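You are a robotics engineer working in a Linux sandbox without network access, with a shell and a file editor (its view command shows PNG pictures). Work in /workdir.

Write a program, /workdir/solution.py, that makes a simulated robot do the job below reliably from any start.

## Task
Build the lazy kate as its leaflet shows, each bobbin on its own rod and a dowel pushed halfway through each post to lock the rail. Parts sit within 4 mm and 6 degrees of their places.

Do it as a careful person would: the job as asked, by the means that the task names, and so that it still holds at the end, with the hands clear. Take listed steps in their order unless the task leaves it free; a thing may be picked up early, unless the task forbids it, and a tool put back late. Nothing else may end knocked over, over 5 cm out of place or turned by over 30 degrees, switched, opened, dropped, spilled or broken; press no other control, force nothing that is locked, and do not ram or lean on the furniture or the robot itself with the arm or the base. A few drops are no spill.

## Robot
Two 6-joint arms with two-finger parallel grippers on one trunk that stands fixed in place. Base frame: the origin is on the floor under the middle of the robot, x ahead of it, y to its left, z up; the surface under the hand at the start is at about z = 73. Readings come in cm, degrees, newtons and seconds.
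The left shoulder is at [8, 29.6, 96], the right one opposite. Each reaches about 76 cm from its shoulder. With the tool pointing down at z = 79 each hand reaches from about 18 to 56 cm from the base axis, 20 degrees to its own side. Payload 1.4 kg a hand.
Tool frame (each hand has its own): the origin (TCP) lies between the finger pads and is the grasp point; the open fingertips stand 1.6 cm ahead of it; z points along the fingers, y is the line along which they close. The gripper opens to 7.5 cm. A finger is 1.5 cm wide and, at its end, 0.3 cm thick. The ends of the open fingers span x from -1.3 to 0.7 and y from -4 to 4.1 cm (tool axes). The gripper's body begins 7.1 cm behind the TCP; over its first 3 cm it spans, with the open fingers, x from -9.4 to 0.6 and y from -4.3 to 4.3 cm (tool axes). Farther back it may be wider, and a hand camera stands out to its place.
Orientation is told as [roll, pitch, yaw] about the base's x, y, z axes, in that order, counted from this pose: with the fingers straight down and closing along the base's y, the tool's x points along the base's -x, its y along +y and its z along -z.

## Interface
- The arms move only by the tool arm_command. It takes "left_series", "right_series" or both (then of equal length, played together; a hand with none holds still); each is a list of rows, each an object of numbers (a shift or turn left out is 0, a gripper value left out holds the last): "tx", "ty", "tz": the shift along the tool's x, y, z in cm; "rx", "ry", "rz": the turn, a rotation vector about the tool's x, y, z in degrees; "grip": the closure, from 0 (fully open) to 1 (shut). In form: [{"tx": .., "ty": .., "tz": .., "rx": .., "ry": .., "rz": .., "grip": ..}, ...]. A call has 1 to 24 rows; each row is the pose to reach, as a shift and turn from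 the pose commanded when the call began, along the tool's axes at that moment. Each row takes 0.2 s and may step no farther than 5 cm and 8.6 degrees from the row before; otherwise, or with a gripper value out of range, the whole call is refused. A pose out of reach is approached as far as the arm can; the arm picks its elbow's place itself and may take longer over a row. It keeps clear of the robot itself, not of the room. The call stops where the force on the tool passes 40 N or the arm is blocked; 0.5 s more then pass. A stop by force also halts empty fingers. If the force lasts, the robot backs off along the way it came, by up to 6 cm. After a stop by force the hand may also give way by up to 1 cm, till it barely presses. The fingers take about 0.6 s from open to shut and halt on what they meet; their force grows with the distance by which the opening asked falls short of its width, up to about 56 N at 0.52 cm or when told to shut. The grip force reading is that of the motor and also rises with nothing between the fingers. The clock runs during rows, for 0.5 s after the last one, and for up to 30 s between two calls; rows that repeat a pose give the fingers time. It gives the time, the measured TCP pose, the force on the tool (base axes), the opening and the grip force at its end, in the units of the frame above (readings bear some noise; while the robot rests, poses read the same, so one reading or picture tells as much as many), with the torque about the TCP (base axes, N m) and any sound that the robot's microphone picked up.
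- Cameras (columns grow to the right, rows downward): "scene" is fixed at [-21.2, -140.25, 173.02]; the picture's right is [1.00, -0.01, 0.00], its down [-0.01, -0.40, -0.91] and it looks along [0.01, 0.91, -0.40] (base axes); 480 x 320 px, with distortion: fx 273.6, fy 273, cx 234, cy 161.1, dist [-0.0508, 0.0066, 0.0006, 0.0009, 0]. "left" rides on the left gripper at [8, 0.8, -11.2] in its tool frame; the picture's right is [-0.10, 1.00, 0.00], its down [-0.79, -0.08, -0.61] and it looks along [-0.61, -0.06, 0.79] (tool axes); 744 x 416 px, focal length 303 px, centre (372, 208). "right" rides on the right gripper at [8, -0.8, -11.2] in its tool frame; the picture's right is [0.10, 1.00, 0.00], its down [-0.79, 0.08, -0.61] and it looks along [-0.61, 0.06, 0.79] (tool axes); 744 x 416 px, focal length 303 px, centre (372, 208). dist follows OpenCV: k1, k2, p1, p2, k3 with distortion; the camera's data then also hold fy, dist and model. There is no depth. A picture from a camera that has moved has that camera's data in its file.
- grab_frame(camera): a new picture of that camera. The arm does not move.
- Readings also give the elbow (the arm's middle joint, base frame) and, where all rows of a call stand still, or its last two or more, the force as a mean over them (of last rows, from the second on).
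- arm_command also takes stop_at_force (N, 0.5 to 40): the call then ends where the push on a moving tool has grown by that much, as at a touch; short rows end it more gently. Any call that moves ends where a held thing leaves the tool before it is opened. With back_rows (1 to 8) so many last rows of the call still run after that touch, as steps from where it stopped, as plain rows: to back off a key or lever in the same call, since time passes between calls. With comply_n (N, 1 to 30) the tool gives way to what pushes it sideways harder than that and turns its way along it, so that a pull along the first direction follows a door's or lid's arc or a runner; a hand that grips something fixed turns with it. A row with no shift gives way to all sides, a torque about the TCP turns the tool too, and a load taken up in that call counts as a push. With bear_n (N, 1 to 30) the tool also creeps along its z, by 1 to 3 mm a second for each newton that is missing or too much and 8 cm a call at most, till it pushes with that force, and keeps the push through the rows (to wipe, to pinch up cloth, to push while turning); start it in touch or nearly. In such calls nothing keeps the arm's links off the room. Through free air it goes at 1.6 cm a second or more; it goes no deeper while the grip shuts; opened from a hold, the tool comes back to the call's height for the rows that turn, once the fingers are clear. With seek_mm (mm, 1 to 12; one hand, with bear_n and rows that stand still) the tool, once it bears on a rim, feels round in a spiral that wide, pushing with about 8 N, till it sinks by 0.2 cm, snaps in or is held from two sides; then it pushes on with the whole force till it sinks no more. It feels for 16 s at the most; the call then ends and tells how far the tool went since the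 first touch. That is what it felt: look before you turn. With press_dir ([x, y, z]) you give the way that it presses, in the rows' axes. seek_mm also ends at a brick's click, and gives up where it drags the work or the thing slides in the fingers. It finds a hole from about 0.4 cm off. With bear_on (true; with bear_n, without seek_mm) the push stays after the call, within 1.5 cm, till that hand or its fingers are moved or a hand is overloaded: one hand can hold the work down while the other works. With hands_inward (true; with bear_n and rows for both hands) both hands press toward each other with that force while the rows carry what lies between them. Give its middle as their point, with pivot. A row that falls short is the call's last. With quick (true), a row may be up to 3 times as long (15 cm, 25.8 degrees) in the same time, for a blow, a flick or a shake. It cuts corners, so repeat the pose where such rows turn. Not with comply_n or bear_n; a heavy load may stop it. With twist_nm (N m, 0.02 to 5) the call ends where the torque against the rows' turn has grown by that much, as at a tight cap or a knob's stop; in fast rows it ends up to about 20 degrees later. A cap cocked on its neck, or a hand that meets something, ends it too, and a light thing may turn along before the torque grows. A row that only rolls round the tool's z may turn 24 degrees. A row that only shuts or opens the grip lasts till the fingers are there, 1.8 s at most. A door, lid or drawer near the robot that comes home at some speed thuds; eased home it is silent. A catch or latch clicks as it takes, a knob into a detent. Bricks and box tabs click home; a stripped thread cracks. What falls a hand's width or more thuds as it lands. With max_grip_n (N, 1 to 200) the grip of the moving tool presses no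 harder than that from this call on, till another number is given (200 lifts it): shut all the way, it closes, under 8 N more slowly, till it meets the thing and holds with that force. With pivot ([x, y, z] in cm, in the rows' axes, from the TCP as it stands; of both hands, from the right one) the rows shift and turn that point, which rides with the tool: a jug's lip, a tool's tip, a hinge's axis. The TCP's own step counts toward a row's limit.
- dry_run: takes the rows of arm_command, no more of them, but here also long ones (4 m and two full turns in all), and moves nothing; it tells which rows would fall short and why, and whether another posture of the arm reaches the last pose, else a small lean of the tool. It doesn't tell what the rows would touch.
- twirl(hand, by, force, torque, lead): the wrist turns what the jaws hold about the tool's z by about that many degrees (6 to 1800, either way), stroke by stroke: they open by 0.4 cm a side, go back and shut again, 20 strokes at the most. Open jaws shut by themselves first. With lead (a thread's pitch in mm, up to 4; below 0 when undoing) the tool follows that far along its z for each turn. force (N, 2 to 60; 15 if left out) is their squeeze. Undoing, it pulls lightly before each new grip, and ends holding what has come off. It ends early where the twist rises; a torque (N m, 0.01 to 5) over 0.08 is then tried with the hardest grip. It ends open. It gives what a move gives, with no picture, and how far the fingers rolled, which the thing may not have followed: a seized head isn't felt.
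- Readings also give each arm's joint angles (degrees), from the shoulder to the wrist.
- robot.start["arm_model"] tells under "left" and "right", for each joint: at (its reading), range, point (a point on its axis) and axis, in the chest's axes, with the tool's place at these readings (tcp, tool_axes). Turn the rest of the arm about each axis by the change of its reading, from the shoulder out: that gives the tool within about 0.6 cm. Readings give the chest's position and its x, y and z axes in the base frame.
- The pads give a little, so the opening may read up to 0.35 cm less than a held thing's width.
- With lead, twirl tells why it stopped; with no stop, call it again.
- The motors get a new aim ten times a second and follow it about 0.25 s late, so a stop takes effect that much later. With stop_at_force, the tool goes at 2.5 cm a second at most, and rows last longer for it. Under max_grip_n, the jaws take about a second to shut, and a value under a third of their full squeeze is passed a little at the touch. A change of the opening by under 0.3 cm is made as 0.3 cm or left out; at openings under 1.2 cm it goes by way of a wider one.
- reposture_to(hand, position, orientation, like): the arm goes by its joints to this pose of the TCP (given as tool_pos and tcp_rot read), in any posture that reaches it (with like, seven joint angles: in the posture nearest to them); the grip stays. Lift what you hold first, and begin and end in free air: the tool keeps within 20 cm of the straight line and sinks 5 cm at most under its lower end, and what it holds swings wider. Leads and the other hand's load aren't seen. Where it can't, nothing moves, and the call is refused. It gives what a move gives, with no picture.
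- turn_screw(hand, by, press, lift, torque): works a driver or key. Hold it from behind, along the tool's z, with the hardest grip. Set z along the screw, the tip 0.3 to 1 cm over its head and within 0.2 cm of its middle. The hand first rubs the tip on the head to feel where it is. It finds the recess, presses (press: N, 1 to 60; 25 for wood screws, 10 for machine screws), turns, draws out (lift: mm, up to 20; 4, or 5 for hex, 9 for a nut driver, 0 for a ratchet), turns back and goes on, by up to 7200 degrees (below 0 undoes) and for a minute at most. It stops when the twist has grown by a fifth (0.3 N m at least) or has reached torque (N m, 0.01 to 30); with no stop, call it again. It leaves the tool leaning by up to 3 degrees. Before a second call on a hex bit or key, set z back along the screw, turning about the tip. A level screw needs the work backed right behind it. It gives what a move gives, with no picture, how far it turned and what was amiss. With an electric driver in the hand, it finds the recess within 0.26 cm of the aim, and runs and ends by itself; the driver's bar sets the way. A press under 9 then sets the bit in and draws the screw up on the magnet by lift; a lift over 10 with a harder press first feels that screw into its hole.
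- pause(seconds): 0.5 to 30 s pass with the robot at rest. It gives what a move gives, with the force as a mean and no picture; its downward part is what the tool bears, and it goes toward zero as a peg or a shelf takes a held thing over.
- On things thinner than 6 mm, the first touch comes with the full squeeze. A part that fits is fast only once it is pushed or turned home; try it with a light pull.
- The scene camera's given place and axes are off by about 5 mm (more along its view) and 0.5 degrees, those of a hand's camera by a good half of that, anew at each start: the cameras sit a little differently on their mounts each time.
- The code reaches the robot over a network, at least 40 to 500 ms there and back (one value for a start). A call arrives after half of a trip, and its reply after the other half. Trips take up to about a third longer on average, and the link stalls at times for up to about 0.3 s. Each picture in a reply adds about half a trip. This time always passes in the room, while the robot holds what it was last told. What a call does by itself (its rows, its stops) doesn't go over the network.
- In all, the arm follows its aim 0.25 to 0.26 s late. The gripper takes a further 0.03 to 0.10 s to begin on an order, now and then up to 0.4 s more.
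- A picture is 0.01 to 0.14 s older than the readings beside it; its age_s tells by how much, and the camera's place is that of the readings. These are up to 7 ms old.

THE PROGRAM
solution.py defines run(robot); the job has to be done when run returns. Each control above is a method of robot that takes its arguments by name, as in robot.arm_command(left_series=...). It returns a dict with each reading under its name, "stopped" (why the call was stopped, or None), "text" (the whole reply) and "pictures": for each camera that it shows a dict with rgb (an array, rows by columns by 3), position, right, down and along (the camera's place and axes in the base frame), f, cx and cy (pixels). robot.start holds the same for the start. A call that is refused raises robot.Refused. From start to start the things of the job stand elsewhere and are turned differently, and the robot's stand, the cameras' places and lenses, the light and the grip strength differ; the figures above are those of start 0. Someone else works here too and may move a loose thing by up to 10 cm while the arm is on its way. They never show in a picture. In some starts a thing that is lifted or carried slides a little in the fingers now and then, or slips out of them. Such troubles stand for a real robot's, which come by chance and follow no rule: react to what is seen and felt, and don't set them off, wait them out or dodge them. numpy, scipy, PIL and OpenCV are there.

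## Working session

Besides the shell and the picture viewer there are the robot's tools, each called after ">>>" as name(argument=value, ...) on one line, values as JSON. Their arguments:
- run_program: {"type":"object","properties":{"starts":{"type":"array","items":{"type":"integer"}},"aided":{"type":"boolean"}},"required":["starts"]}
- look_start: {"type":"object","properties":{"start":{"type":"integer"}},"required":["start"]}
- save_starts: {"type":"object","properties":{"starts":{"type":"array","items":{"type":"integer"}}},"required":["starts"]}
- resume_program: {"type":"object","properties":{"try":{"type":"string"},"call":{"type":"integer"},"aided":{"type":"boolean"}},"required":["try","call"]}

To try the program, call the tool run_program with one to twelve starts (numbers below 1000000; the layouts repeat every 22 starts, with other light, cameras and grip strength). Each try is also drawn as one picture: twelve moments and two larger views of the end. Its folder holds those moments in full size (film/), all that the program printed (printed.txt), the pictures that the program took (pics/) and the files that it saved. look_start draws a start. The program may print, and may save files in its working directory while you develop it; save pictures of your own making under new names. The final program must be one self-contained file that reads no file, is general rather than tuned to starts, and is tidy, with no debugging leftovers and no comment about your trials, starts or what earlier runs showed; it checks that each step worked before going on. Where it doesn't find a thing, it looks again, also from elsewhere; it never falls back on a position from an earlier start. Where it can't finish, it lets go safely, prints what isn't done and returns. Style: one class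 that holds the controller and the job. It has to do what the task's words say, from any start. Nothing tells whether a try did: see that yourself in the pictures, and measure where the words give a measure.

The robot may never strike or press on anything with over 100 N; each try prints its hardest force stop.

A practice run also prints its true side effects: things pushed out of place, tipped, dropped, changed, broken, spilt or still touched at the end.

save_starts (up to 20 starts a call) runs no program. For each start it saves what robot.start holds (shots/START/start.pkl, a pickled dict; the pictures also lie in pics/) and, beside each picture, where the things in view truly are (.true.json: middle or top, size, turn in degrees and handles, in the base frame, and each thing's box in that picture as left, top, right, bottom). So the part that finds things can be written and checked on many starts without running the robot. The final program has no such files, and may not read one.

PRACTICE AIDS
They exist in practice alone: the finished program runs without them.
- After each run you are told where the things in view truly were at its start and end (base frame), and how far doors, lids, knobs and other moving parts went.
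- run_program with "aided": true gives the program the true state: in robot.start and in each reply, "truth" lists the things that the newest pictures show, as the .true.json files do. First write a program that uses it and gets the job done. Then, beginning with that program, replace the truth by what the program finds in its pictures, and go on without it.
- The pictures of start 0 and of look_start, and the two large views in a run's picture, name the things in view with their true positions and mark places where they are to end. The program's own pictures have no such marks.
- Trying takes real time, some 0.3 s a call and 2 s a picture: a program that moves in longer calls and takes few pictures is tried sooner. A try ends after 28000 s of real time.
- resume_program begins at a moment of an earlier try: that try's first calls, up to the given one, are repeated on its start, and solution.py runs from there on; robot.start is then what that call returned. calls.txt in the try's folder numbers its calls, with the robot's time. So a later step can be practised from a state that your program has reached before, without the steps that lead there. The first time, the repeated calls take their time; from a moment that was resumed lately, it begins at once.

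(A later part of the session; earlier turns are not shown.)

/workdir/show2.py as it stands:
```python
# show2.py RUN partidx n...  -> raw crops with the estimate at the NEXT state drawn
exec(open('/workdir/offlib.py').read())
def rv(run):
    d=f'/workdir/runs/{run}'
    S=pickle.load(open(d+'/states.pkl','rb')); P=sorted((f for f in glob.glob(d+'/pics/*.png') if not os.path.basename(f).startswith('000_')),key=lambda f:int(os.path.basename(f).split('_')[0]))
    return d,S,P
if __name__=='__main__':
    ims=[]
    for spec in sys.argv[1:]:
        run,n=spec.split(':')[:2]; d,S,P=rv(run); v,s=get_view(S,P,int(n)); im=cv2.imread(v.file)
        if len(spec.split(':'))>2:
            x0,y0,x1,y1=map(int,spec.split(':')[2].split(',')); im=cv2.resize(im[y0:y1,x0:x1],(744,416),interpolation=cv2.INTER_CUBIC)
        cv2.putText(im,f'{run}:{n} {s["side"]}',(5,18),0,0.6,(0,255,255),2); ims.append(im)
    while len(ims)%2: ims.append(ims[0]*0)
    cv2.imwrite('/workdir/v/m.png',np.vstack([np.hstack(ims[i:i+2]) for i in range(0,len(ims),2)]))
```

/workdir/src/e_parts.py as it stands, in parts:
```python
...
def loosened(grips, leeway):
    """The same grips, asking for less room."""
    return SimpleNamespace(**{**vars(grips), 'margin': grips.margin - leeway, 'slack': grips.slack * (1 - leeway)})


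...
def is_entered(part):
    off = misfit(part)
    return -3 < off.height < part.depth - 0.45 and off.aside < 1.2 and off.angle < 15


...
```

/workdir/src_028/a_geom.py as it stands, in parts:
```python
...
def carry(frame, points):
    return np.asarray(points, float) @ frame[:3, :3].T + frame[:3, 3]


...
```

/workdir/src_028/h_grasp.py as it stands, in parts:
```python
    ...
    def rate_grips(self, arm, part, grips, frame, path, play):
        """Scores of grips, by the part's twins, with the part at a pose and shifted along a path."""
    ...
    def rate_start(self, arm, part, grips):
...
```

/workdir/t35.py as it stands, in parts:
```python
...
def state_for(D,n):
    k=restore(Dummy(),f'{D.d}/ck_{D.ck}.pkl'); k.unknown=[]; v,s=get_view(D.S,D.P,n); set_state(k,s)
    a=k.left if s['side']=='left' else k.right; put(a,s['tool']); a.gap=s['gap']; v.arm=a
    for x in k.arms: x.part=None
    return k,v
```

```bash
cd /workdir && cat > t45.py <<'E'
# why no grip: t45.py run start idx n
import sys
ARGS=sys.argv[1:]; sys.argv=['x']
exec(open('/workdir/t35.py').read())
d,S,P=rv(f'{ARGS[0]}_start{ARGS[1]}'); idx=int(ARGS[2]); n=int(ARGS[3])
cks=sorted(int(f.split('_')[-1][:-4]) for f in glob.glob(d+'/ck_*.pkl'))
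n=max(s['n'] for s in S if s['n']<=n and s['parts'][idx][1])
D=SimpleNamespace(d=d,S=S,P=P,ck=max(c for c in cks if c<=n)); k,v=state_for(D,n); p=k.parts[idx]
print(n,p.name,carry(p.frame,p.middle),p.frame[:3,2],is_entered(p),v.file)
for lee in (0,.2,.45,.6):
    print(lee,[(np.isfinite(k.rate_start(a,p,loosened(p.grips,lee))).sum(),np.isfinite(k.rate_grips(a,p,loosened(p.grips,lee),p.frame,[],1.0)).sum()) for a in k.arms])
E
for a in "58 7 402" "59 10 458" "64 4 185"; do grep -E "DROP" runs/028_start${a%% *}/notes.txt | cut -c1-40 | tr '\n' ' '; echo; python t45.py 028 $a; done
```

```text
[33] DROP 0 post [ 5.32 -0.33 23.27] [235] DROP 3 rod [10.23 27.42 14.2 ] [361] DROP 6 washer [-0.58  8.22 22.93] [623] DROP 9 blue bobbin [ -5.17 -17.94  [1028] DROP 15 guide [ 13.57 -26.06  21. 
402 washer [-10.    38.     1.05] [0. 0. 1.] False /workdir/runs/028_start58/pics/448_right.png
0 [(115, 115), (7, 8)]
0.2 [(121, 121), (7, 8)]
0.45 [(124, 124), (8, 8)]
0.6 [(127, 127), (9, 9)]
[161] DROP 4 rod [ 6.38 26.26 23.66] [221] DROP 5 washer [-2.37  7.5  25.88] [417] DROP 10 red bobbin [ 8.48 -5.37 23 [479] DROP 11 rail [-8.76  2.95 20.61] [793] DROP 15 guide [  1.84 -15.97  24.9 
458 red bobbin [14.56 -4.83  4.1 ] [-0.95  0.   -0.31] False /workdir/runs/028_start59/pics/507_left.png
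0 [(0, 0), (0, 0)]
0.2 [(0, 0), (0, 0)]
0.45 [(0, 0), (0, 0)]
0.6 [(0, 0), (0, 0)]
[157] DROP 4 rod [ 1.16  6.7  26.54] [200] DROP 5 washer [ 0.86  0.5  22.92] [300] DROP 8 yellow bobbin [ 13.49 -19.3 [729] DROP 15 guide [  4.91 -22.01  22.9 
185 rod [6.2  1.79 0.43] [-0.   -1.    0.03] False /workdir/runs/028_start64/pics/214_right.png
0 [(0, 0), (0, 0)]
0.2 [(0, 0), (0, 0)]
0.45 [(0, 0), (0, 0)]
0.6 [(0, 0), (0, 0)]
```

```bash
cd /workdir && awk -F'[][]' '$2>=157 && $2<=185' runs/028_start64/notes.txt | grep -E "PLAN|TROUBLE|pin|detect rod +(tilted )?0\.[6-9]|GIVE" | cut -c1-150 | head -40; grep -h "pin " runs/028_*/notes.txt | awk '{print $3,($3=="red"||$3=="blue"||$3=="yellow")?$5:$4}' | sort | uniq -c | tr '\n' ';'; python show2.py 028_start64:163 028_start64:166 028_start59:458 028_start58:395
```

```text
[161] TROUBLE the rod slipped in the left hand
[163] detect rod tilted 0.63 27 -3.6 True 4.3 [12.83 15.75  1.42] [-2.71  3.41 -3.38]
[165] pin rod False -12 -22 [(0.41, 34), (0.03, 77)] [13.53 16.15  1.  ] [-0.73 -0.64 -0.24]
[165] detect rod  0.67 6 0.1 True 6.0 [22.8  14.14  0.42] [ 0.37 -0.17 -6.  ]
[165] detect rod  0.67 6 0.1 True 6.0 [22.82 14.27  0.42] [ 0.34 -0.17 -5.46]
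[165] detect rod  0.83 6 1.6 True 6.0 [ 19.39 -14.09   0.4 ] [-0.08  0.   -0.46]
[166] detect rod  0.97 31 12.5 True 6.0 [29.6  20.77  0.41] [ 0.   -0.27  0.1 ]
[166] detect rod tilted 0.97 35 7.8 True 6.0 [26.86 20.88  2.09] [-0.01  1.4   0.1 ]
[168] pin rod True 38 38 [(0.97, 32), (0.5, 82)] [29.71 20.76  0.42] [-1. -0.  0.]
[168] TROUBLE no hand can get at the rod
[170] detect rod  0.62 8 0.5 True 6.0 [ 33.12 -28.73   0.38] [ 0.08 -0.02 -2.84]
[170] detect rod tilted 0.61 57 -6.3 True 6.0 [26.81 21.18  2.19] [-0.31 -2.04  6.25]
[170] detect rod tilted 0.71 7 -1.8 True 6.0 [ 33.2  -28.65   0.42] [ 0.01 -0.01 -4.12]
[172] pin rod True 28 28 [(0.56, 54), (0.48, 82)] [29.84 20.76  0.41] [ 1. -0. -0.]
[172] detect rod  0.85 27 5.9 True 4.19 [6.2  0.82 0.39] [-1.5   0.   -0.06]
[174] pin rod True 28 30 [(0.85, 27), (0.5, 64)] [6.18 2.   0.39] [ 0. -1.  0.]
[174] TROUBLE no hand can get at the rod
[176] detect rod  0.92 26 8.4 True 4.19 [6.2  1.89 0.42] [-0.88  0.   -0.18]
[176] detect rod  0.84 25 5.6 True 4.19 [6.2  0.78 0.44] [-1.11  0.   -0.09]
[178] pin rod True 31 29 [(0.88, 25), (0.51, 65)] [6.18 2.05 0.39] [-0. -1.  0.]
[178] TROUBLE no hand can get at the rod
[180] detect rod  0.89 28 8.0 True 4.19 [6.2  1.85 0.43] [-1.07  0.   -0.05]
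[182] pin rod True 31 30 [(0.85, 27), (0.5, 66)] [6.18 2.01 0.38] [ 0. -1.  0.]
[182] TROUBLE no hand can get at the rod
[183] detect rod  0.89 28 7.5 True 4.2 [6.2  1.79 0.43] [-1.42  0.   -0.08]
[185] pin rod True 31 30 [(0.86, 28), (0.52, 66)] [6.18 2.01 0.37] [ 0. -1.  0.]
[185] TROUBLE no hand can get at the rod
[185] GIVE UP 4 rod est [6.18 2.01 0.37] true [1.2 0.1 8. ] tilt 2
      3 blue False;      1 blue True;      2 dowel False;      8 guide False;     10 guide True;     37 post False;      6 post True;      5 rail True;      8 red False;      2 red True;     12 rod False;     18 rod True;      4 washer False;     16 washer True;      4 yellow True;
```

```bash
cd /workdir && grep -E "pin (red|blue|guide|washer|dowel).* False|pin (red|blue).*True" runs/028_*/notes.txt | sed 's/runs.028_start//; s/.notes.txt//' | cut -c1-130
```

```text
57:[431] pin red bobbin False 146 106 [(0.91, 112), (0.94, 145)] [ 13.55 -11.26   2.61] [-1.   -0.02  0.01]
57:[467] pin red bobbin False 153 36 [(0.8, 106), (0.89, 169)] [  3.71 -45.94   2.22] [-0.08 -0.99 -0.11]
58:[631] pin blue bobbin True 143 141 [(0.78, 126), (0.85, 147)] [ -4.67 -25.89   2.71] [ 0.03 -1.   -0.  ]
59:[425] pin red bobbin False 82 -20 [(0.81, 81), (0.8, 86)] [14.52 -4.84  4.1 ] [-0.95 -0.01 -0.32]
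59:[433] pin red bobbin False 95 5 [(0.84, 81), (0.81, 97)] [14.56 -4.82  4.08] [-0.95  0.   -0.31]
59:[440] pin red bobbin False 90 11 [(0.78, 82), (0.86, 97)] [14.52 -4.8   4.07] [-0.95 -0.   -0.31]
59:[447] pin red bobbin False 92 -2 [(0.8, 82), (0.85, 96)] [14.54 -4.82  4.08] [-0.95  0.   -0.31]
59:[454] pin red bobbin False 98 5 [(0.84, 81), (0.81, 97)] [14.56 -4.83  4.1 ] [-0.95  0.   -0.31]
60:[731] pin guide False 58 5 [(0.89, 35), (1.0, 52)] [ -9.6  -15.11   1.42] [-0.94  0.08 -0.32]
61:[690] pin blue bobbin False 152 -37 [(0.85, 110), (0.88, 168)] [ 8.24 -5.57  4.  ] [-0.74 -0.62  0.26]
61:[886] pin guide False 39 -14 [(0.69, 32), (0.91, 44)] [ -8.03 -12.24   1.69] [0.68 0.64 0.37]
62:[450] pin blue bobbin False 107 -15 [(0.87, 68), (0.93, 137)] [  9.43 -11.2    3.82] [-0.88 -0.39  0.26]
62:[467] pin blue bobbin False 123 -31 [(0.9, 83), (0.9, 117)] [ 7.77 -6.93  4.08] [-0.88 -0.37  0.31]
63:[339] pin washer False 67 55 [(0.94, 33), (0.98, 63)] [ 0.42 18.16  0.59] [0.01 0.18 0.98]
63:[636] pin dowel False 54 24 [(0.86, 43), (0.88, 51)] [-12.53 -30.02   1.52] [-1.    0.    0.01]
63:[643] pin dowel False 49 34 [(0.84, 43), (0.76, 51)] [-12.5  -30.01   1.54] [-1. -0.  0.]
64:[214] pin washer False 7 -25 [(0.86, 22), (0.17, 52)] [-7.26  0.78  1.73] [-0.78 -0.07  0.62]
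64:[216] pin washer False 55 7 [(0.79, 53), (0.77, 57)] [-6.62  3.35  1.62] [-0.74  0.    0.67]
65:[446] pin red bobbin True 168 165 [(0.99, 128), (0.97, 122)] [13.14 -8.86  2.63] [-0.93 -0.36 -0.  ]
65:[713] pin guide False 7 0 [(0.82, 28), (0.14, 49)] [-8.3  -6.47  0.52] [ 0.46  0.89 -0.01]
65:[715] pin guide False 59 18 [(0.94, 49), (0.91, 46)] [-6.98 -9.74  2.4 ] [0.87 0.   0.5 ]
66:[2064] pin guide False 49 38 [(0.9, 39), (1.0, 36)] [  8.82 -28.74   4.49] [-0.02 -0.02  1.  ]
66:[2284] pin guide False 9 -11 [(0.38, 8), (0.58, 31)] [-1.82  5.88  1.99] [1.   0.02 0.1 ]
66:[2291] pin guide False 3 -6 [(0.77, 22), (0.03, 30)] [-2.12  5.19  1.9 ] [ 1.   -0.02  0.09]
67:[586] pin red bobbin False 95 39 [(0.78, 142), (0.8, 175)] [-13.7  -21.52   3.62] [ 0.11 -0.97  0.22]
67:[836] pin guide False 47 37 [(0.91, 33), (0.93, 43)] [ -8.85 -11.73   0.86] [-0.62 -0.78 -0.07]
68:[316] pin washer False 43 -4 [(0.93, 29), (0.91, 35)] [-2.5  22.81  1.21] [-0.34 -0.39  0.86]
68:[491] pin red bobbin True 146 146 [(0.92, 99), (0.96, 119)] [  8.34 -15.92   4.92] [ 0. -0.  1.]
```

View /workdir/v/m.png

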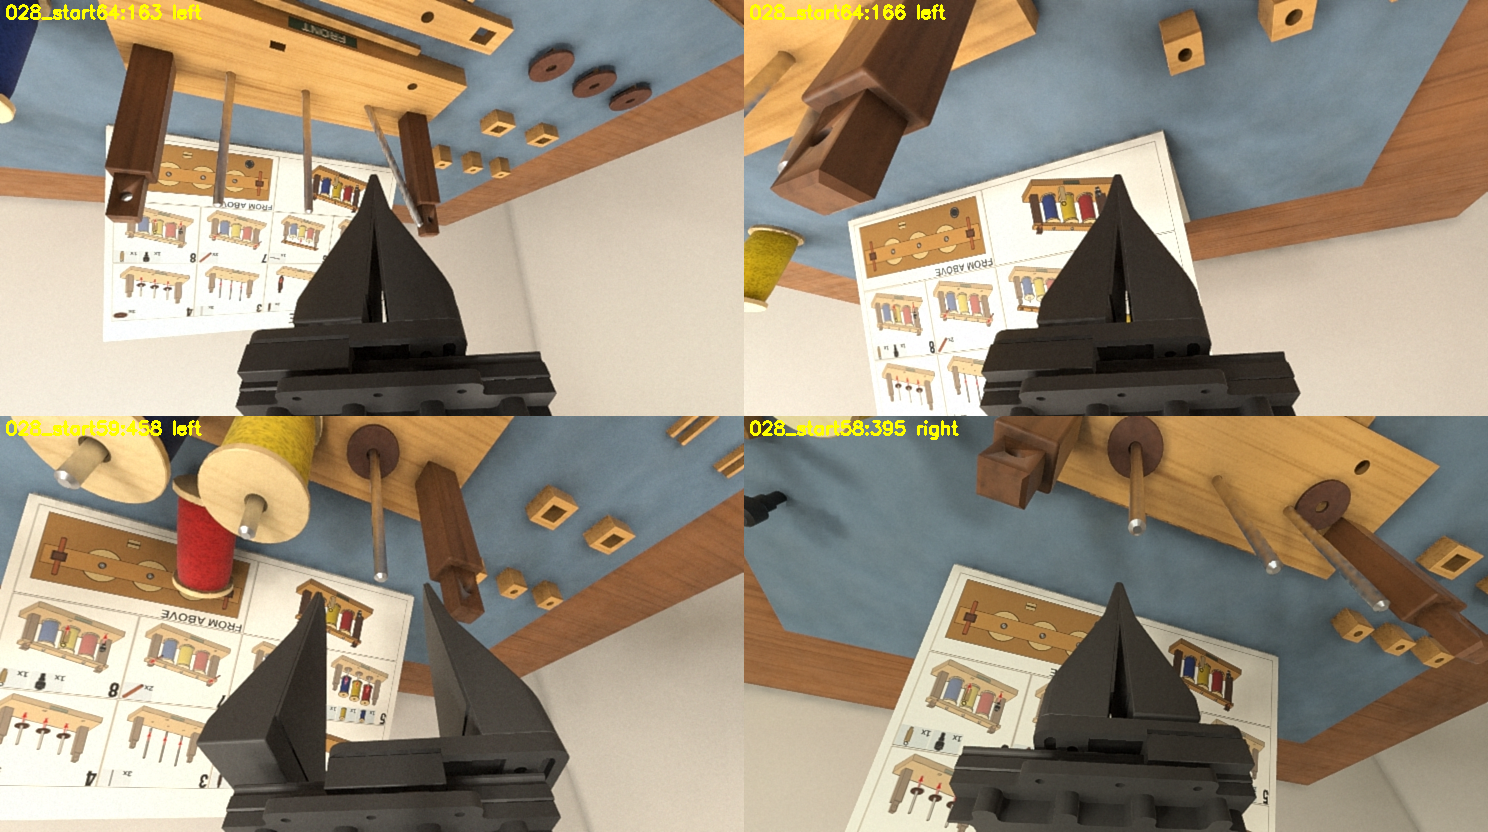

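```bash
cd /workdir; ls; wc -l src/*; cat fin.py; cat mk.py; cat ed.py
```

```text
ba.py
base0.py
cams.pkl
cases.pkl
crop.py
dbg.py
dev.py
ed.py
fin.py
inj.py
kin0.py
lg
lib0.py
mk.py
mkcases.py
mont.py
off.py
offlib.py
p1.py
pics
res.py
rough.py
runs
shots
show.py
show2.py
solution.py
src
src_022
src_023
src_024
src_025
src_026
src_027
src_028
start0
t1.py
t10.py
t11.py
t12.py
t13.py
t14.py
t15.py
t16.py
t17.py
t18.py
t19.py
t2.py
t20.py
t21.py
t22.py
t23.py
t24.py
t25.py
t26.py
t27.py
t28.py
t29.py
t3.py
t30.py
t31.py
t32.py
t33.py
t34.py
t35.py
t36.py
t37.py
t38.py
t39.py
t4.py
t40.py
t41.py
t42.py
t43.py
t44.py
t45.py
t5.py
t6.py
t7.py
t8.py
t9.py
tab.py
v
x1.py
x2.py
x3.py
x4.py
x5.py
x6.py
x7.py
xlib.py
xlib2.py
    72 src/a_geom.py
    95 src/b_model.py
   343 src/c_vision.py
   286 src/d_arm.py
   132 src/e_errors.py
   387 src/e_parts.py
   194 src/f_ctrl.py
   294 src/g_see.py
   221 src/h_grasp.py
   258 src/i_job.py
  2282 total
import glob,re
src=''.join(open(f).read() for f in sorted(glob.glob('/workdir/src/[a-y]_*.py')))
src=src.replace("            if self.unknown:\n                self.find_kit()\n","            self.find_kit()\n")
src=''.join(l for l in src.splitlines(True) if not re.match(r'\s*self\.(note|trace)\(',l))
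src=src.rstrip('\n')+'\n\n\ndef run(robot):\n    LazyKate(robot).build()\n'
compile(src,'s','exec'); assert 'note(' not in src and 'truth' not in src
open('/workdir/solution.py','w').write(src)
import glob,sys
src=''.join(open(f).read() for f in sorted(glob.glob('/workdir/src/[a-y]_*.py')))
out=src+'\n'+open('/workdir/dbg.py').read()+'\n'+''.join(open(f).read() for f in sys.argv[1:])
compile(out,'s','exec')
open('/workdir/solution.py','w').write(out)
import re
def sub(f,a,b,n=1):
    f='/workdir/src/'+f+'.py'; s=open(f).read(); assert s.count(a)>=1,(f,a); open(f,'w').write(s.replace(a,b,n))
def redef(f,name,new):
    """replace a whole function or method"""
    f='/workdir/src/'+f+'.py'; s=open(f).read()
    m=re.search(r'^( *)def '+name+r'\(.*?\n(?=\n*(?:\1[^ \n]|[^ \n]|\Z))',s,re.S|re.M); assert m,name
    open(f,'w').write(s[:m.start()]+new.strip('\n')+'\n'+s[m.end():] if new else s[:m.start()]+s[m.end():].lstrip('\n'))
```

```bash
cd /workdir; cat src/g_see.py
```

```text
    # ------------------------------------------------------------ looking

    def snap(self, arm):
        """A picture from a hand's camera, with the fingers and the other arm masked."""
        view = make_view(self.robot.grab_frame(camera=arm.side)['pictures'][arm.side])
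        follow(arm, view.frame @ inverse(arm.read_camera))
        view.arm, view.frame = arm, arm.tool @ arm.camera
        hide_fingers(view, arm.tool, arm.gap)
        other = self.other(arm)
        hide_balls(view, arm_balls(other, other.joints, other.gap))
        return view

    def look(self, arm):
        """Takes a picture and corrects the arm's errors by the base and the stands in it."""
        arm.view = self.snap(arm)
        self.anchor(arm, arm.view)
        return arm.view

    def anchor(self, arm, view):
        guess = view.frame = arm.tool @ arm.camera
        slopes = error_slopes(arm, guess[:3, 3])
        prior = 3 * slopes @ arm.spread @ slopes.T + spread_of(0.1, 0.3)
        search = np.clip(8 * np.sqrt(prior[3:, 3:].trace()), 8, 45)
        fit = fit_camera(view, [self.board, self.base], self.scene, prior, search)
        anchored = fit.share > 0.6 and fit.share * fit.count > 30
        twist = twist_between(guess, view.frame, guess[:3, 3])
        self.note('anchor', arm.side, round(fit.share, 2), fit.count, twist)
        if anchored:
            absorb(arm, slopes, twist, prior, fit.spread)
        else:
            view.frame = guess
        return anchored

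    def vantage(self, arm, points, distances, merit, skip=(), blockers=None, avoid=None):
        """A free tool pose from which the camera shows some points well, and if it can the base too, with its score.

        merit rates the lines of sight; things in skip are seen through; blockers are balls that hide the points,
        and avoid those that the arm keeps away from; both are the other arm if left out.
        """
        points = np.atleast_2d(points).astype(float)
        target = points.mean(0)
        axes = np.array([tool_axes(tilt, heading) for tilt in (-10, 5, 20, 35, 50, 65) for heading in range(-120, 121, 15)])
        spots = np.array([carry(arm.camera, unit(np.array([side, -0.3, 1])) * distance)
                          for side in (-0.45, 0, 0.45) for distance in distances])
        tools = np.tile(np.eye(4), (len(axes) * len(spots), 1, 1))
        tools[:, :3, :3] = axes.repeat(len(spots), 0)
        tools[:, :3, 3] = target - (spots @ axes.transpose(0, 2, 1)).reshape(-1, 3)
        tools = np.concatenate([arm.tool[None], tools])
        joints = joints_for(arm, tools)
        slack = joint_room(arm.linkage, joints)
        tools, joints, slack = tools[slack > 6], joints[slack > 6], slack[slack > 6]
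        cameras = tools @ arm.camera
        eyes = cameras[:, :3, 3]

        def framed(places):
            local = (places - eyes[:, None]) @ cameras[:, :3, :3]
            across, down = np.abs(local[..., 0]) / local[..., 2], local[..., 1] / local[..., 2]
            between = across < (arm.gap / 2 - 0.9) / 14
            return (local[..., 2] > 0) & (across < 1.1) & (down > -0.63) & ((down < -0.17) | between & (down < 0.25))

        seen = framed(points)
        blockers = own_balls(self.other(arm)) if blockers is None else blockers
        avoid = blockers if avoid is None else avoid
        for k, point in enumerate(points):
            rays, lengths = unit(eyes - point), np.linalg.norm(eyes - point, axis=1)
            along = np.clip(rays @ (blockers[:, :3] - point).T, 0, lengths[:, None])
            beside = np.linalg.norm(blockers[:, :3] - point, axis=1) ** 2 + along * (along - 2 * rays @ (blockers[:, :3] - point).T)
            seen[:, k] &= np.all(beside > (blockers[:, 3] + 0.3) ** 2, axis=1)
            seen[:, k] &= cast(without(self.scene, skip), point, rays)[0] > lengths
        corners = np.array([(x, y, BASE_TOP) for x in (-5.6, 5.6) for y in (-15.5, -5, 5, 15.5)])
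        score = (10 * seen.mean(1) + 3 * np.sqrt(framed(corners).mean(1)) + np.minimum(slack, 15) / 15
                 - np.linalg.norm(eyes - target, axis=1) / 8 - np.linalg.norm((joints - arm.joints) * JOINT_LEVERS, axis=1) / 60)
        score += merit(unit(target - eyes)) - np.linalg.norm(carry(arm.foot, arm.linkage.foot) - target) / 15
        for batch in np.array_split(np.argsort(-score), len(score) // 40 + 1):
            balls = arm_balls(arm, joints[batch], arm.gap)
            good = (self.room_for(arm, joints[batch], arm.gap) > 2.5) & (ball_clearance(balls, avoid) > 5.5)
            good &= seen[batch].any(1) & (lowest(balls) > LOOSE_HEIGHT + 1)
            if good.any():
                best = batch[np.argmax(good)]
                return SimpleNamespace(arm=arm, tool=tools[best], score=score[best])
        return None

    def view_of(self, points, distances, merit, skip=()):
        """A view of some points by the free hand that can show them best. None if neither can."""
        places = [self.vantage(arm, points, distances, merit, skip) for arm in self.arms if not arm.part]
        best = max(filter(None, places), key=lambda place: place.score, default=None)
        if best is None:
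            return None
        self.travel(best.arm, best.tool)
        return self.look(best.arm)

    def find_kit(self):
        """Finds where each camera sits on its hand and where the kit lies."""
        for arm in self.arms:
            self.set_gap(arm, FULL_GAP)
        for arm, side in zip(self.arms, (1, -1)):
            self.travel(arm, pose((-17, 24 * side, 27), tool_axes(5, -25 * side)))
        for arm, side in zip(self.arms, (1, -1)):
            for x, y, z, tilt, heading in ((-17, 24, 27, 5, -25), (-20, 20, 31, 12, -10), (-14, 28, 30, 0, -45)):
                self.travel(arm, pose((x, y * side, z), tool_axes(tilt, heading * side)))
                if self.find_base(arm):
                    break
            else:
                raise RuntimeError(f'the {arm.side} camera did not find the base')
        self.unknown = []

    def find_base(self, arm):
        view = self.snap(arm)
        mount = fit_mount([view, make_view(self.robot.start['pictures'][arm.side])], [arm.gap] * 2, arm.read_camera)
        arm.camera = arm.camera if mount is None else mount
        self.note('mount', arm.side, mount is not None, twist_between(arm.read_camera, arm.camera, arm.camera[:3, 3]))
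        guess = view.frame = arm.tool @ arm.camera
        hide_fingers(view, arm.tool, arm.gap)
        best = (0.5, None)
        for shift in sorted(((x, y, 0) for x in range(-12, 13, 4) for y in range(-24, 25, 4)), key=np.linalg.norm):
            view.frame = shifted(guess, shift)
            fit = fit_camera(view, [self.board, self.base], self.scene, spread_of(3, 3), 25)
            best = max(best, (fit.share * (fit.count > 150), view.frame), key=lambda pair: pair[0])
            if best[0] > 0.68:
                break
        self.note('kit', best[0], shift)
        if best[1] is None:
            return False
        shift = BASE_TOP * Z - carry(guess @ inverse(best[1]), BASE_TOP * Z)
        for each in self.arms if arm is self.left else [arm]:
            each.foot = shifted(each.foot, shift * (1, 1, 0))
            locate(each)
        return self.anchor(arm, view)

    def fit_resting(self, part, views, frame, rest, spread):
        slopes = error_slopes(views[0].arm, carry(frame, part.middle))
        prior = spread + 0.3 * slopes @ views[0].arm.spread @ slopes.T + spread_of(0.005, 0.02)
        return fit_body(views, part, self.scene, frame, rest, prior)

    def fit_any(self, part, views, starts, spread):
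        """The best of the fits that begin at each of some poses."""
        return max((self.fit_resting(part, views, start, start, spread) for start in starts if start is not None), key=support_of)

    def sight(self, part, views, spread=None, least=0.0):
        """Corrects the pose of a part that no hand holds. Tells whether it is there, or None if the views can't tell.

        With a spread, it is also looked for that far around. least is a share of its outline that must be found.
        """
        if spread is None:
            fit = self.fit_resting(part, views, part.frame, part.rest, part.spread)
        else:
            starts = [scan_body(views, part, self.scene, carry(part.frame, part.middle), spread), part.frame, part.rest]
            fit = max((self.fit_resting(part, views, start, part.rest, part.spread + 0.25 * spread)
                       for start in starts if start is not None), key=support_of)
        there = verdict(fit) and bool(fit.share > least)
        self.note('sight', part.name, there, round(fit.share, 2), fit.count, twist_between(part.rest, fit.frame, carry(part.rest, part.middle)))
        if there:
            part.frame, part.doubt = fit.frame, fit.spread
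        return there

    def sight_held(self, arm, view):
        """Corrects the pose of the part in a hand by that hand's own view or by the other's. Gives the fit."""
        part = arm.part
        guess, centre = part.frame, carry(part.frame, part.middle)
        slopes = error_slopes(arm, centre, float(view.arm is not arm), 1.0)
        prior = 2 * slopes @ arm.spread @ slopes.T + spread_of(0.03, 0.1)
        fit = fit_body([view], part, self.scene, guess, guess, prior)
        self.note('held', 'own' if view.arm is arm else 'witness', part.name, verdict(fit), round(fit.share, 2), fit.count, twist_between(guess, fit.frame, centre))
        if verdict(fit, 8):
            absorb(arm, slopes, twist_between(guess, fit.frame, centre), prior, fit.spread)
        return fit

    def track_held(self, arm, views, jolt=1.0):
        """Finds how the part lies in the fingers now, and tells whether that worked.

        It may have sunk or swung in them; jolt tells how much it was shaken. A sinking is only believed where it
        leaves the part clear of the base, which would hide the end that tells.
        """
        part, tool, across = arm.part, arm.tool, arm.tool[:3, 1]
        arm.spread[HOLD, HOLD] += jolt ** 2 * hold_spread(0.12, 1.5)
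        last, taken, down = part.frame, tool @ inverse(arm.grip), across * across[2] - Z
        pads, to_kit = place_balls(tool, np.array([(0, 0, 0, 0.9), (0, 0, 1, 0.6)])), np.kron(np.eye(2), tool[:3, :3])

        def fitted(frame):
            slopes = error_slopes(arm, carry(frame, part.middle), 0.0, 1.0)
            return fit_body(views, part, self.scene, frame, frame, slopes @ arm.spread @ slopes.T + spread_of(0.06, 0.3))

        def worth(fit):
            twist, as_taken = (twist_between(frame, fit.frame, tool[:3, 3]) for frame in (last, taken))
            buried = max(twist[2], as_taken[2] - 0.1) < -0.25 and clearance(place_balls(fit.frame, shape_balls(part.solids)), [self.base]) < 0.5
            if not verdict(fit) or clearance(pads, [body('', part.solids, fit.frame)]) > 0 or buried or min(twist[2], as_taken[2]) > 1:
                return -np.inf
            oddness = min(np.linalg.norm(move[3:]) / 6 + np.linalg.norm(move[:3] - down * max(move[:3] @ down, 0)) * 4 for move in (twist, as_taken))
            return evidence(fit) - oddness - min(strain(tool, fit.frame, other) for other in (last, pinched(tool, fit.frame, arm.grip)))

        kept = best = fitted(last)
        for spreads, sinkings in ((((0.6, 6), (1.0, 20), (2.0, 12), (0.6, 40)), np.arange(0.4, 3.3, 0.4)), (((0.5, 5),), (-0.3, 0.3))):
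            starts = [scan_body(views, part, self.scene, tool[:3, 3], to_kit @ hold_spread(*spread) @ to_kit.T) for spread in spreads]
            starts += [shifted(pinched(tool, part.frame, arm.grip), down * sinking) for sinking in sinkings] + [taken]
            best = max([best] + [fitted(start) for start in starts if start is not None], key=worth)
            if worth(best) < evidence(kept) + 3 + 0.025 * kept.count:
                break
            part.frame = best.frame
        if part.frame is not last:
            self.note('SLID', twist_between(arm.hold, inverse(arm.tool) @ best.frame, np.zeros(3)), round(evidence(kept)), round(worth(best)))
            set_hold(arm, best.frame, 0.3, 3)
        fits = [self.sight_held(arm, view) for view in views]
        return any(map(verdict, fits)) or not any(map(is_absent, fits))

    def fit_loose(self, part, view, guess, spread):
        """Fits a part near a guess, and if that leaves a doubt looks for it as far around as a spread allows."""
        fit = self.fit_resting(part, [view], guess, guess, spread)
        if is_clear(fit):
            return fit
        start = scan_body([view], body(part.name, part.solids, guess), without(self.scene, [part]), carry(guess, part.middle), spread)
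        return fit if start is None else max(fit, self.fit_resting(part, [view], start, guess, spread), key=support_of)

    def fit_tilted(self, part, view, guess):
        """Fits a part that may lean any way. One view hardly tells its distance, so it is put where it first meets a thing."""
        frame = self.fit_loose(part, view, guess, TUMBLED).frame
        resting = landed(part, frame, unit(carry(frame, part.middle) - view.frame[:3, 3]), 3, self.scene)
        return self.fit_resting(part, [view], resting, resting, spread_of(0.1, 4))

    def detect(self, part, view):
        """Looks for a part where it last was and anywhere else in a view. Tells whether that leaves no doubt.

        It is taken to lie level unless only a tilt, as against a stand, explains what the view shows.
        A part that a hand has been at may have fallen onto anything, so one view is not enough for it.
        """
        if is_entered(part) and verdict(self.sight_seated(part, [view])):
            return True
        best, part.found, well = 0.0, False, False
        gains, on_paper = colour_gains(view, self.scene, part.colour.replace('steel', 'silver'))
        balls, others = shape_balls(part.solids), [other for other in self.parts if other.found]
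        guesses = [guess for guess in guess_poses(view, part, gains, on_paper, [self.board, self.base, self.table])
                   if clearance(place_balls(guess, balls), others) > -0.3]
        for guess, tilted in [(guess, False) for guess in [part.rest] + guesses[:7]] + [(guess, True) for guess in guesses[:3]]:
            if tilted and well:
                break
            fit = self.fit_tilted(part, view, guess) if tilted else self.fit_loose(part, view, guess, LYING)
            centre = carry(guess, part.middle)
            twist = twist_between(guess, fit.frame, centre)
            score = fit.count * (fit.share - fit.bars.found)
            score -= 2 + 0.14 * fit.count if tilted else 1.5 * np.linalg.norm(twist[3:5])
            coloured = fit.bars is BARS['steel'] or match_silhouette(view, part, fit.frame, gains, 1)[0] > 8
            room = clearance(place_balls(fit.frame, balls), others)
            self.note('detect', part.name, 'tilted' * tilted, round(fit.share, 2), fit.count, round(score, 1), coloured, round(room, 2), carry(fit.frame, part.middle), twist[3:])
            if verdict(fit) and coloured and room > -0.3 and score > best:
                best, part.frame, part.found, part.loose = score, fit.frame, True, True
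                part.rest = fit.frame if tilted else twisted(guess, twist * (1, 1, 0, 0, 0, 1), centre)
                part.spread, well = 0.2 * TUMBLED if tilted else LYING, fit.share > 0.8 and fit.count > 45
        return well and not part.attempts and shows(view, extremes(part), without(self.scene, [part])).all()

    def pin_down(self, part, views):
        """Finds at what height and tilt a part lies that the first of two views shows. Tells whether both agree on it."""
        scanned = scan_body(views, part, self.scene, carry(part.frame, part.middle), blind_spread(part, views[0]))
        free = self.fit_any(part, views, [part.frame, scanned], TUMBLED)
        free = self.fit_any(part, views, [free.frame @ pose(part.axis * part.span * k / 10) for k in range(-3, 4)], TUMBLED)
        resting = landed(part, levelled(part, free.frame), -Z, 1, self.scene)
        level = self.fit_resting(part, views, resting, resting, LEVEL)
        frame, spread = (level.frame, LEVEL) if support_of(level) > 0.85 * support_of(free) else (free.frame, PROPPED)
        fits = [self.fit_resting(part, [view], frame, frame, spread_of(0.05, 0.3)) for view in views]
        self.note('pin', part.name, spread is LEVEL, round(support_of(free)), round(support_of(level)), [(round(fit.share, 2), fit.count) for fit in fits], carry(frame, part.middle), frame[:3, 2])
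        agreed = all(map(verdict, fits)) and np.mean([fit.share for fit in fits]) > level.bars.clear
        if agreed:
            part.frame, part.rest, part.spread = frame, frame, spread
        return agreed

    def look_closer(self, part, view):
        """Views a part from nearer by and from other sides, until there is no doubt about it or it proves not to be there."""
        shun = []
        while part.found and len(shun) < 3:
            shun.append(unit(carry(part.frame, part.middle) - view.frame[:3, 3]))
            merit = parallax(part.frame[:3, :3] @ part.axis, shun) if part.attempts else novelty(shun[1:])
            last, view = view, self.view_of(extremes(part), (21, 28, 37), merit, [part])
            if view is None or part.attempts and self.pin_down(part, [last, view]) or self.detect(part, view):
                return

    def search(self):
        """Looks over the table, from ever new places, until each missing part is found and has been seen whole."""
        spots = np.array([(x, y, 1.5) for x in range(-18, 23, 4) for y in range(-60, 47, 4)])
        spots[:, 2] += BASE_TOP * np.all(np.abs(spots[:, :2]) < BASE[0].half[:2] + 1, axis=1)
        looks, eyes = np.zeros(len(spots)), []
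        while self.missing:
            if len(eyes) > 24:
                raise RuntimeError(f'the {self.missing[0].name} was not found')
            last = carry(self.missing[0].frame, self.missing[0].middle)
            cost = np.linalg.norm((spots - last)[:, :2], axis=1) + 35 * looks
            first = spots[np.argmin(cost)]
            near = (np.linalg.norm(spots - first, axis=1) < 16) & (cost < cost.min() + 20)
            view = self.view_of(spots[near], (30, 37, 44), novelty([unit(first - eye) for eye in eyes[-5:]]))
            looks += 0.4 * near
            eyes.append(first + 30 * Z if view is None else view.frame[:3, 3])
            if view is None:
                continue
            looks += 0.8 * shows(view, spots, self.scene)
            for part in [part for part in self.missing if not self.detect(part, view)]:
                self.look_closer(part, view)
```

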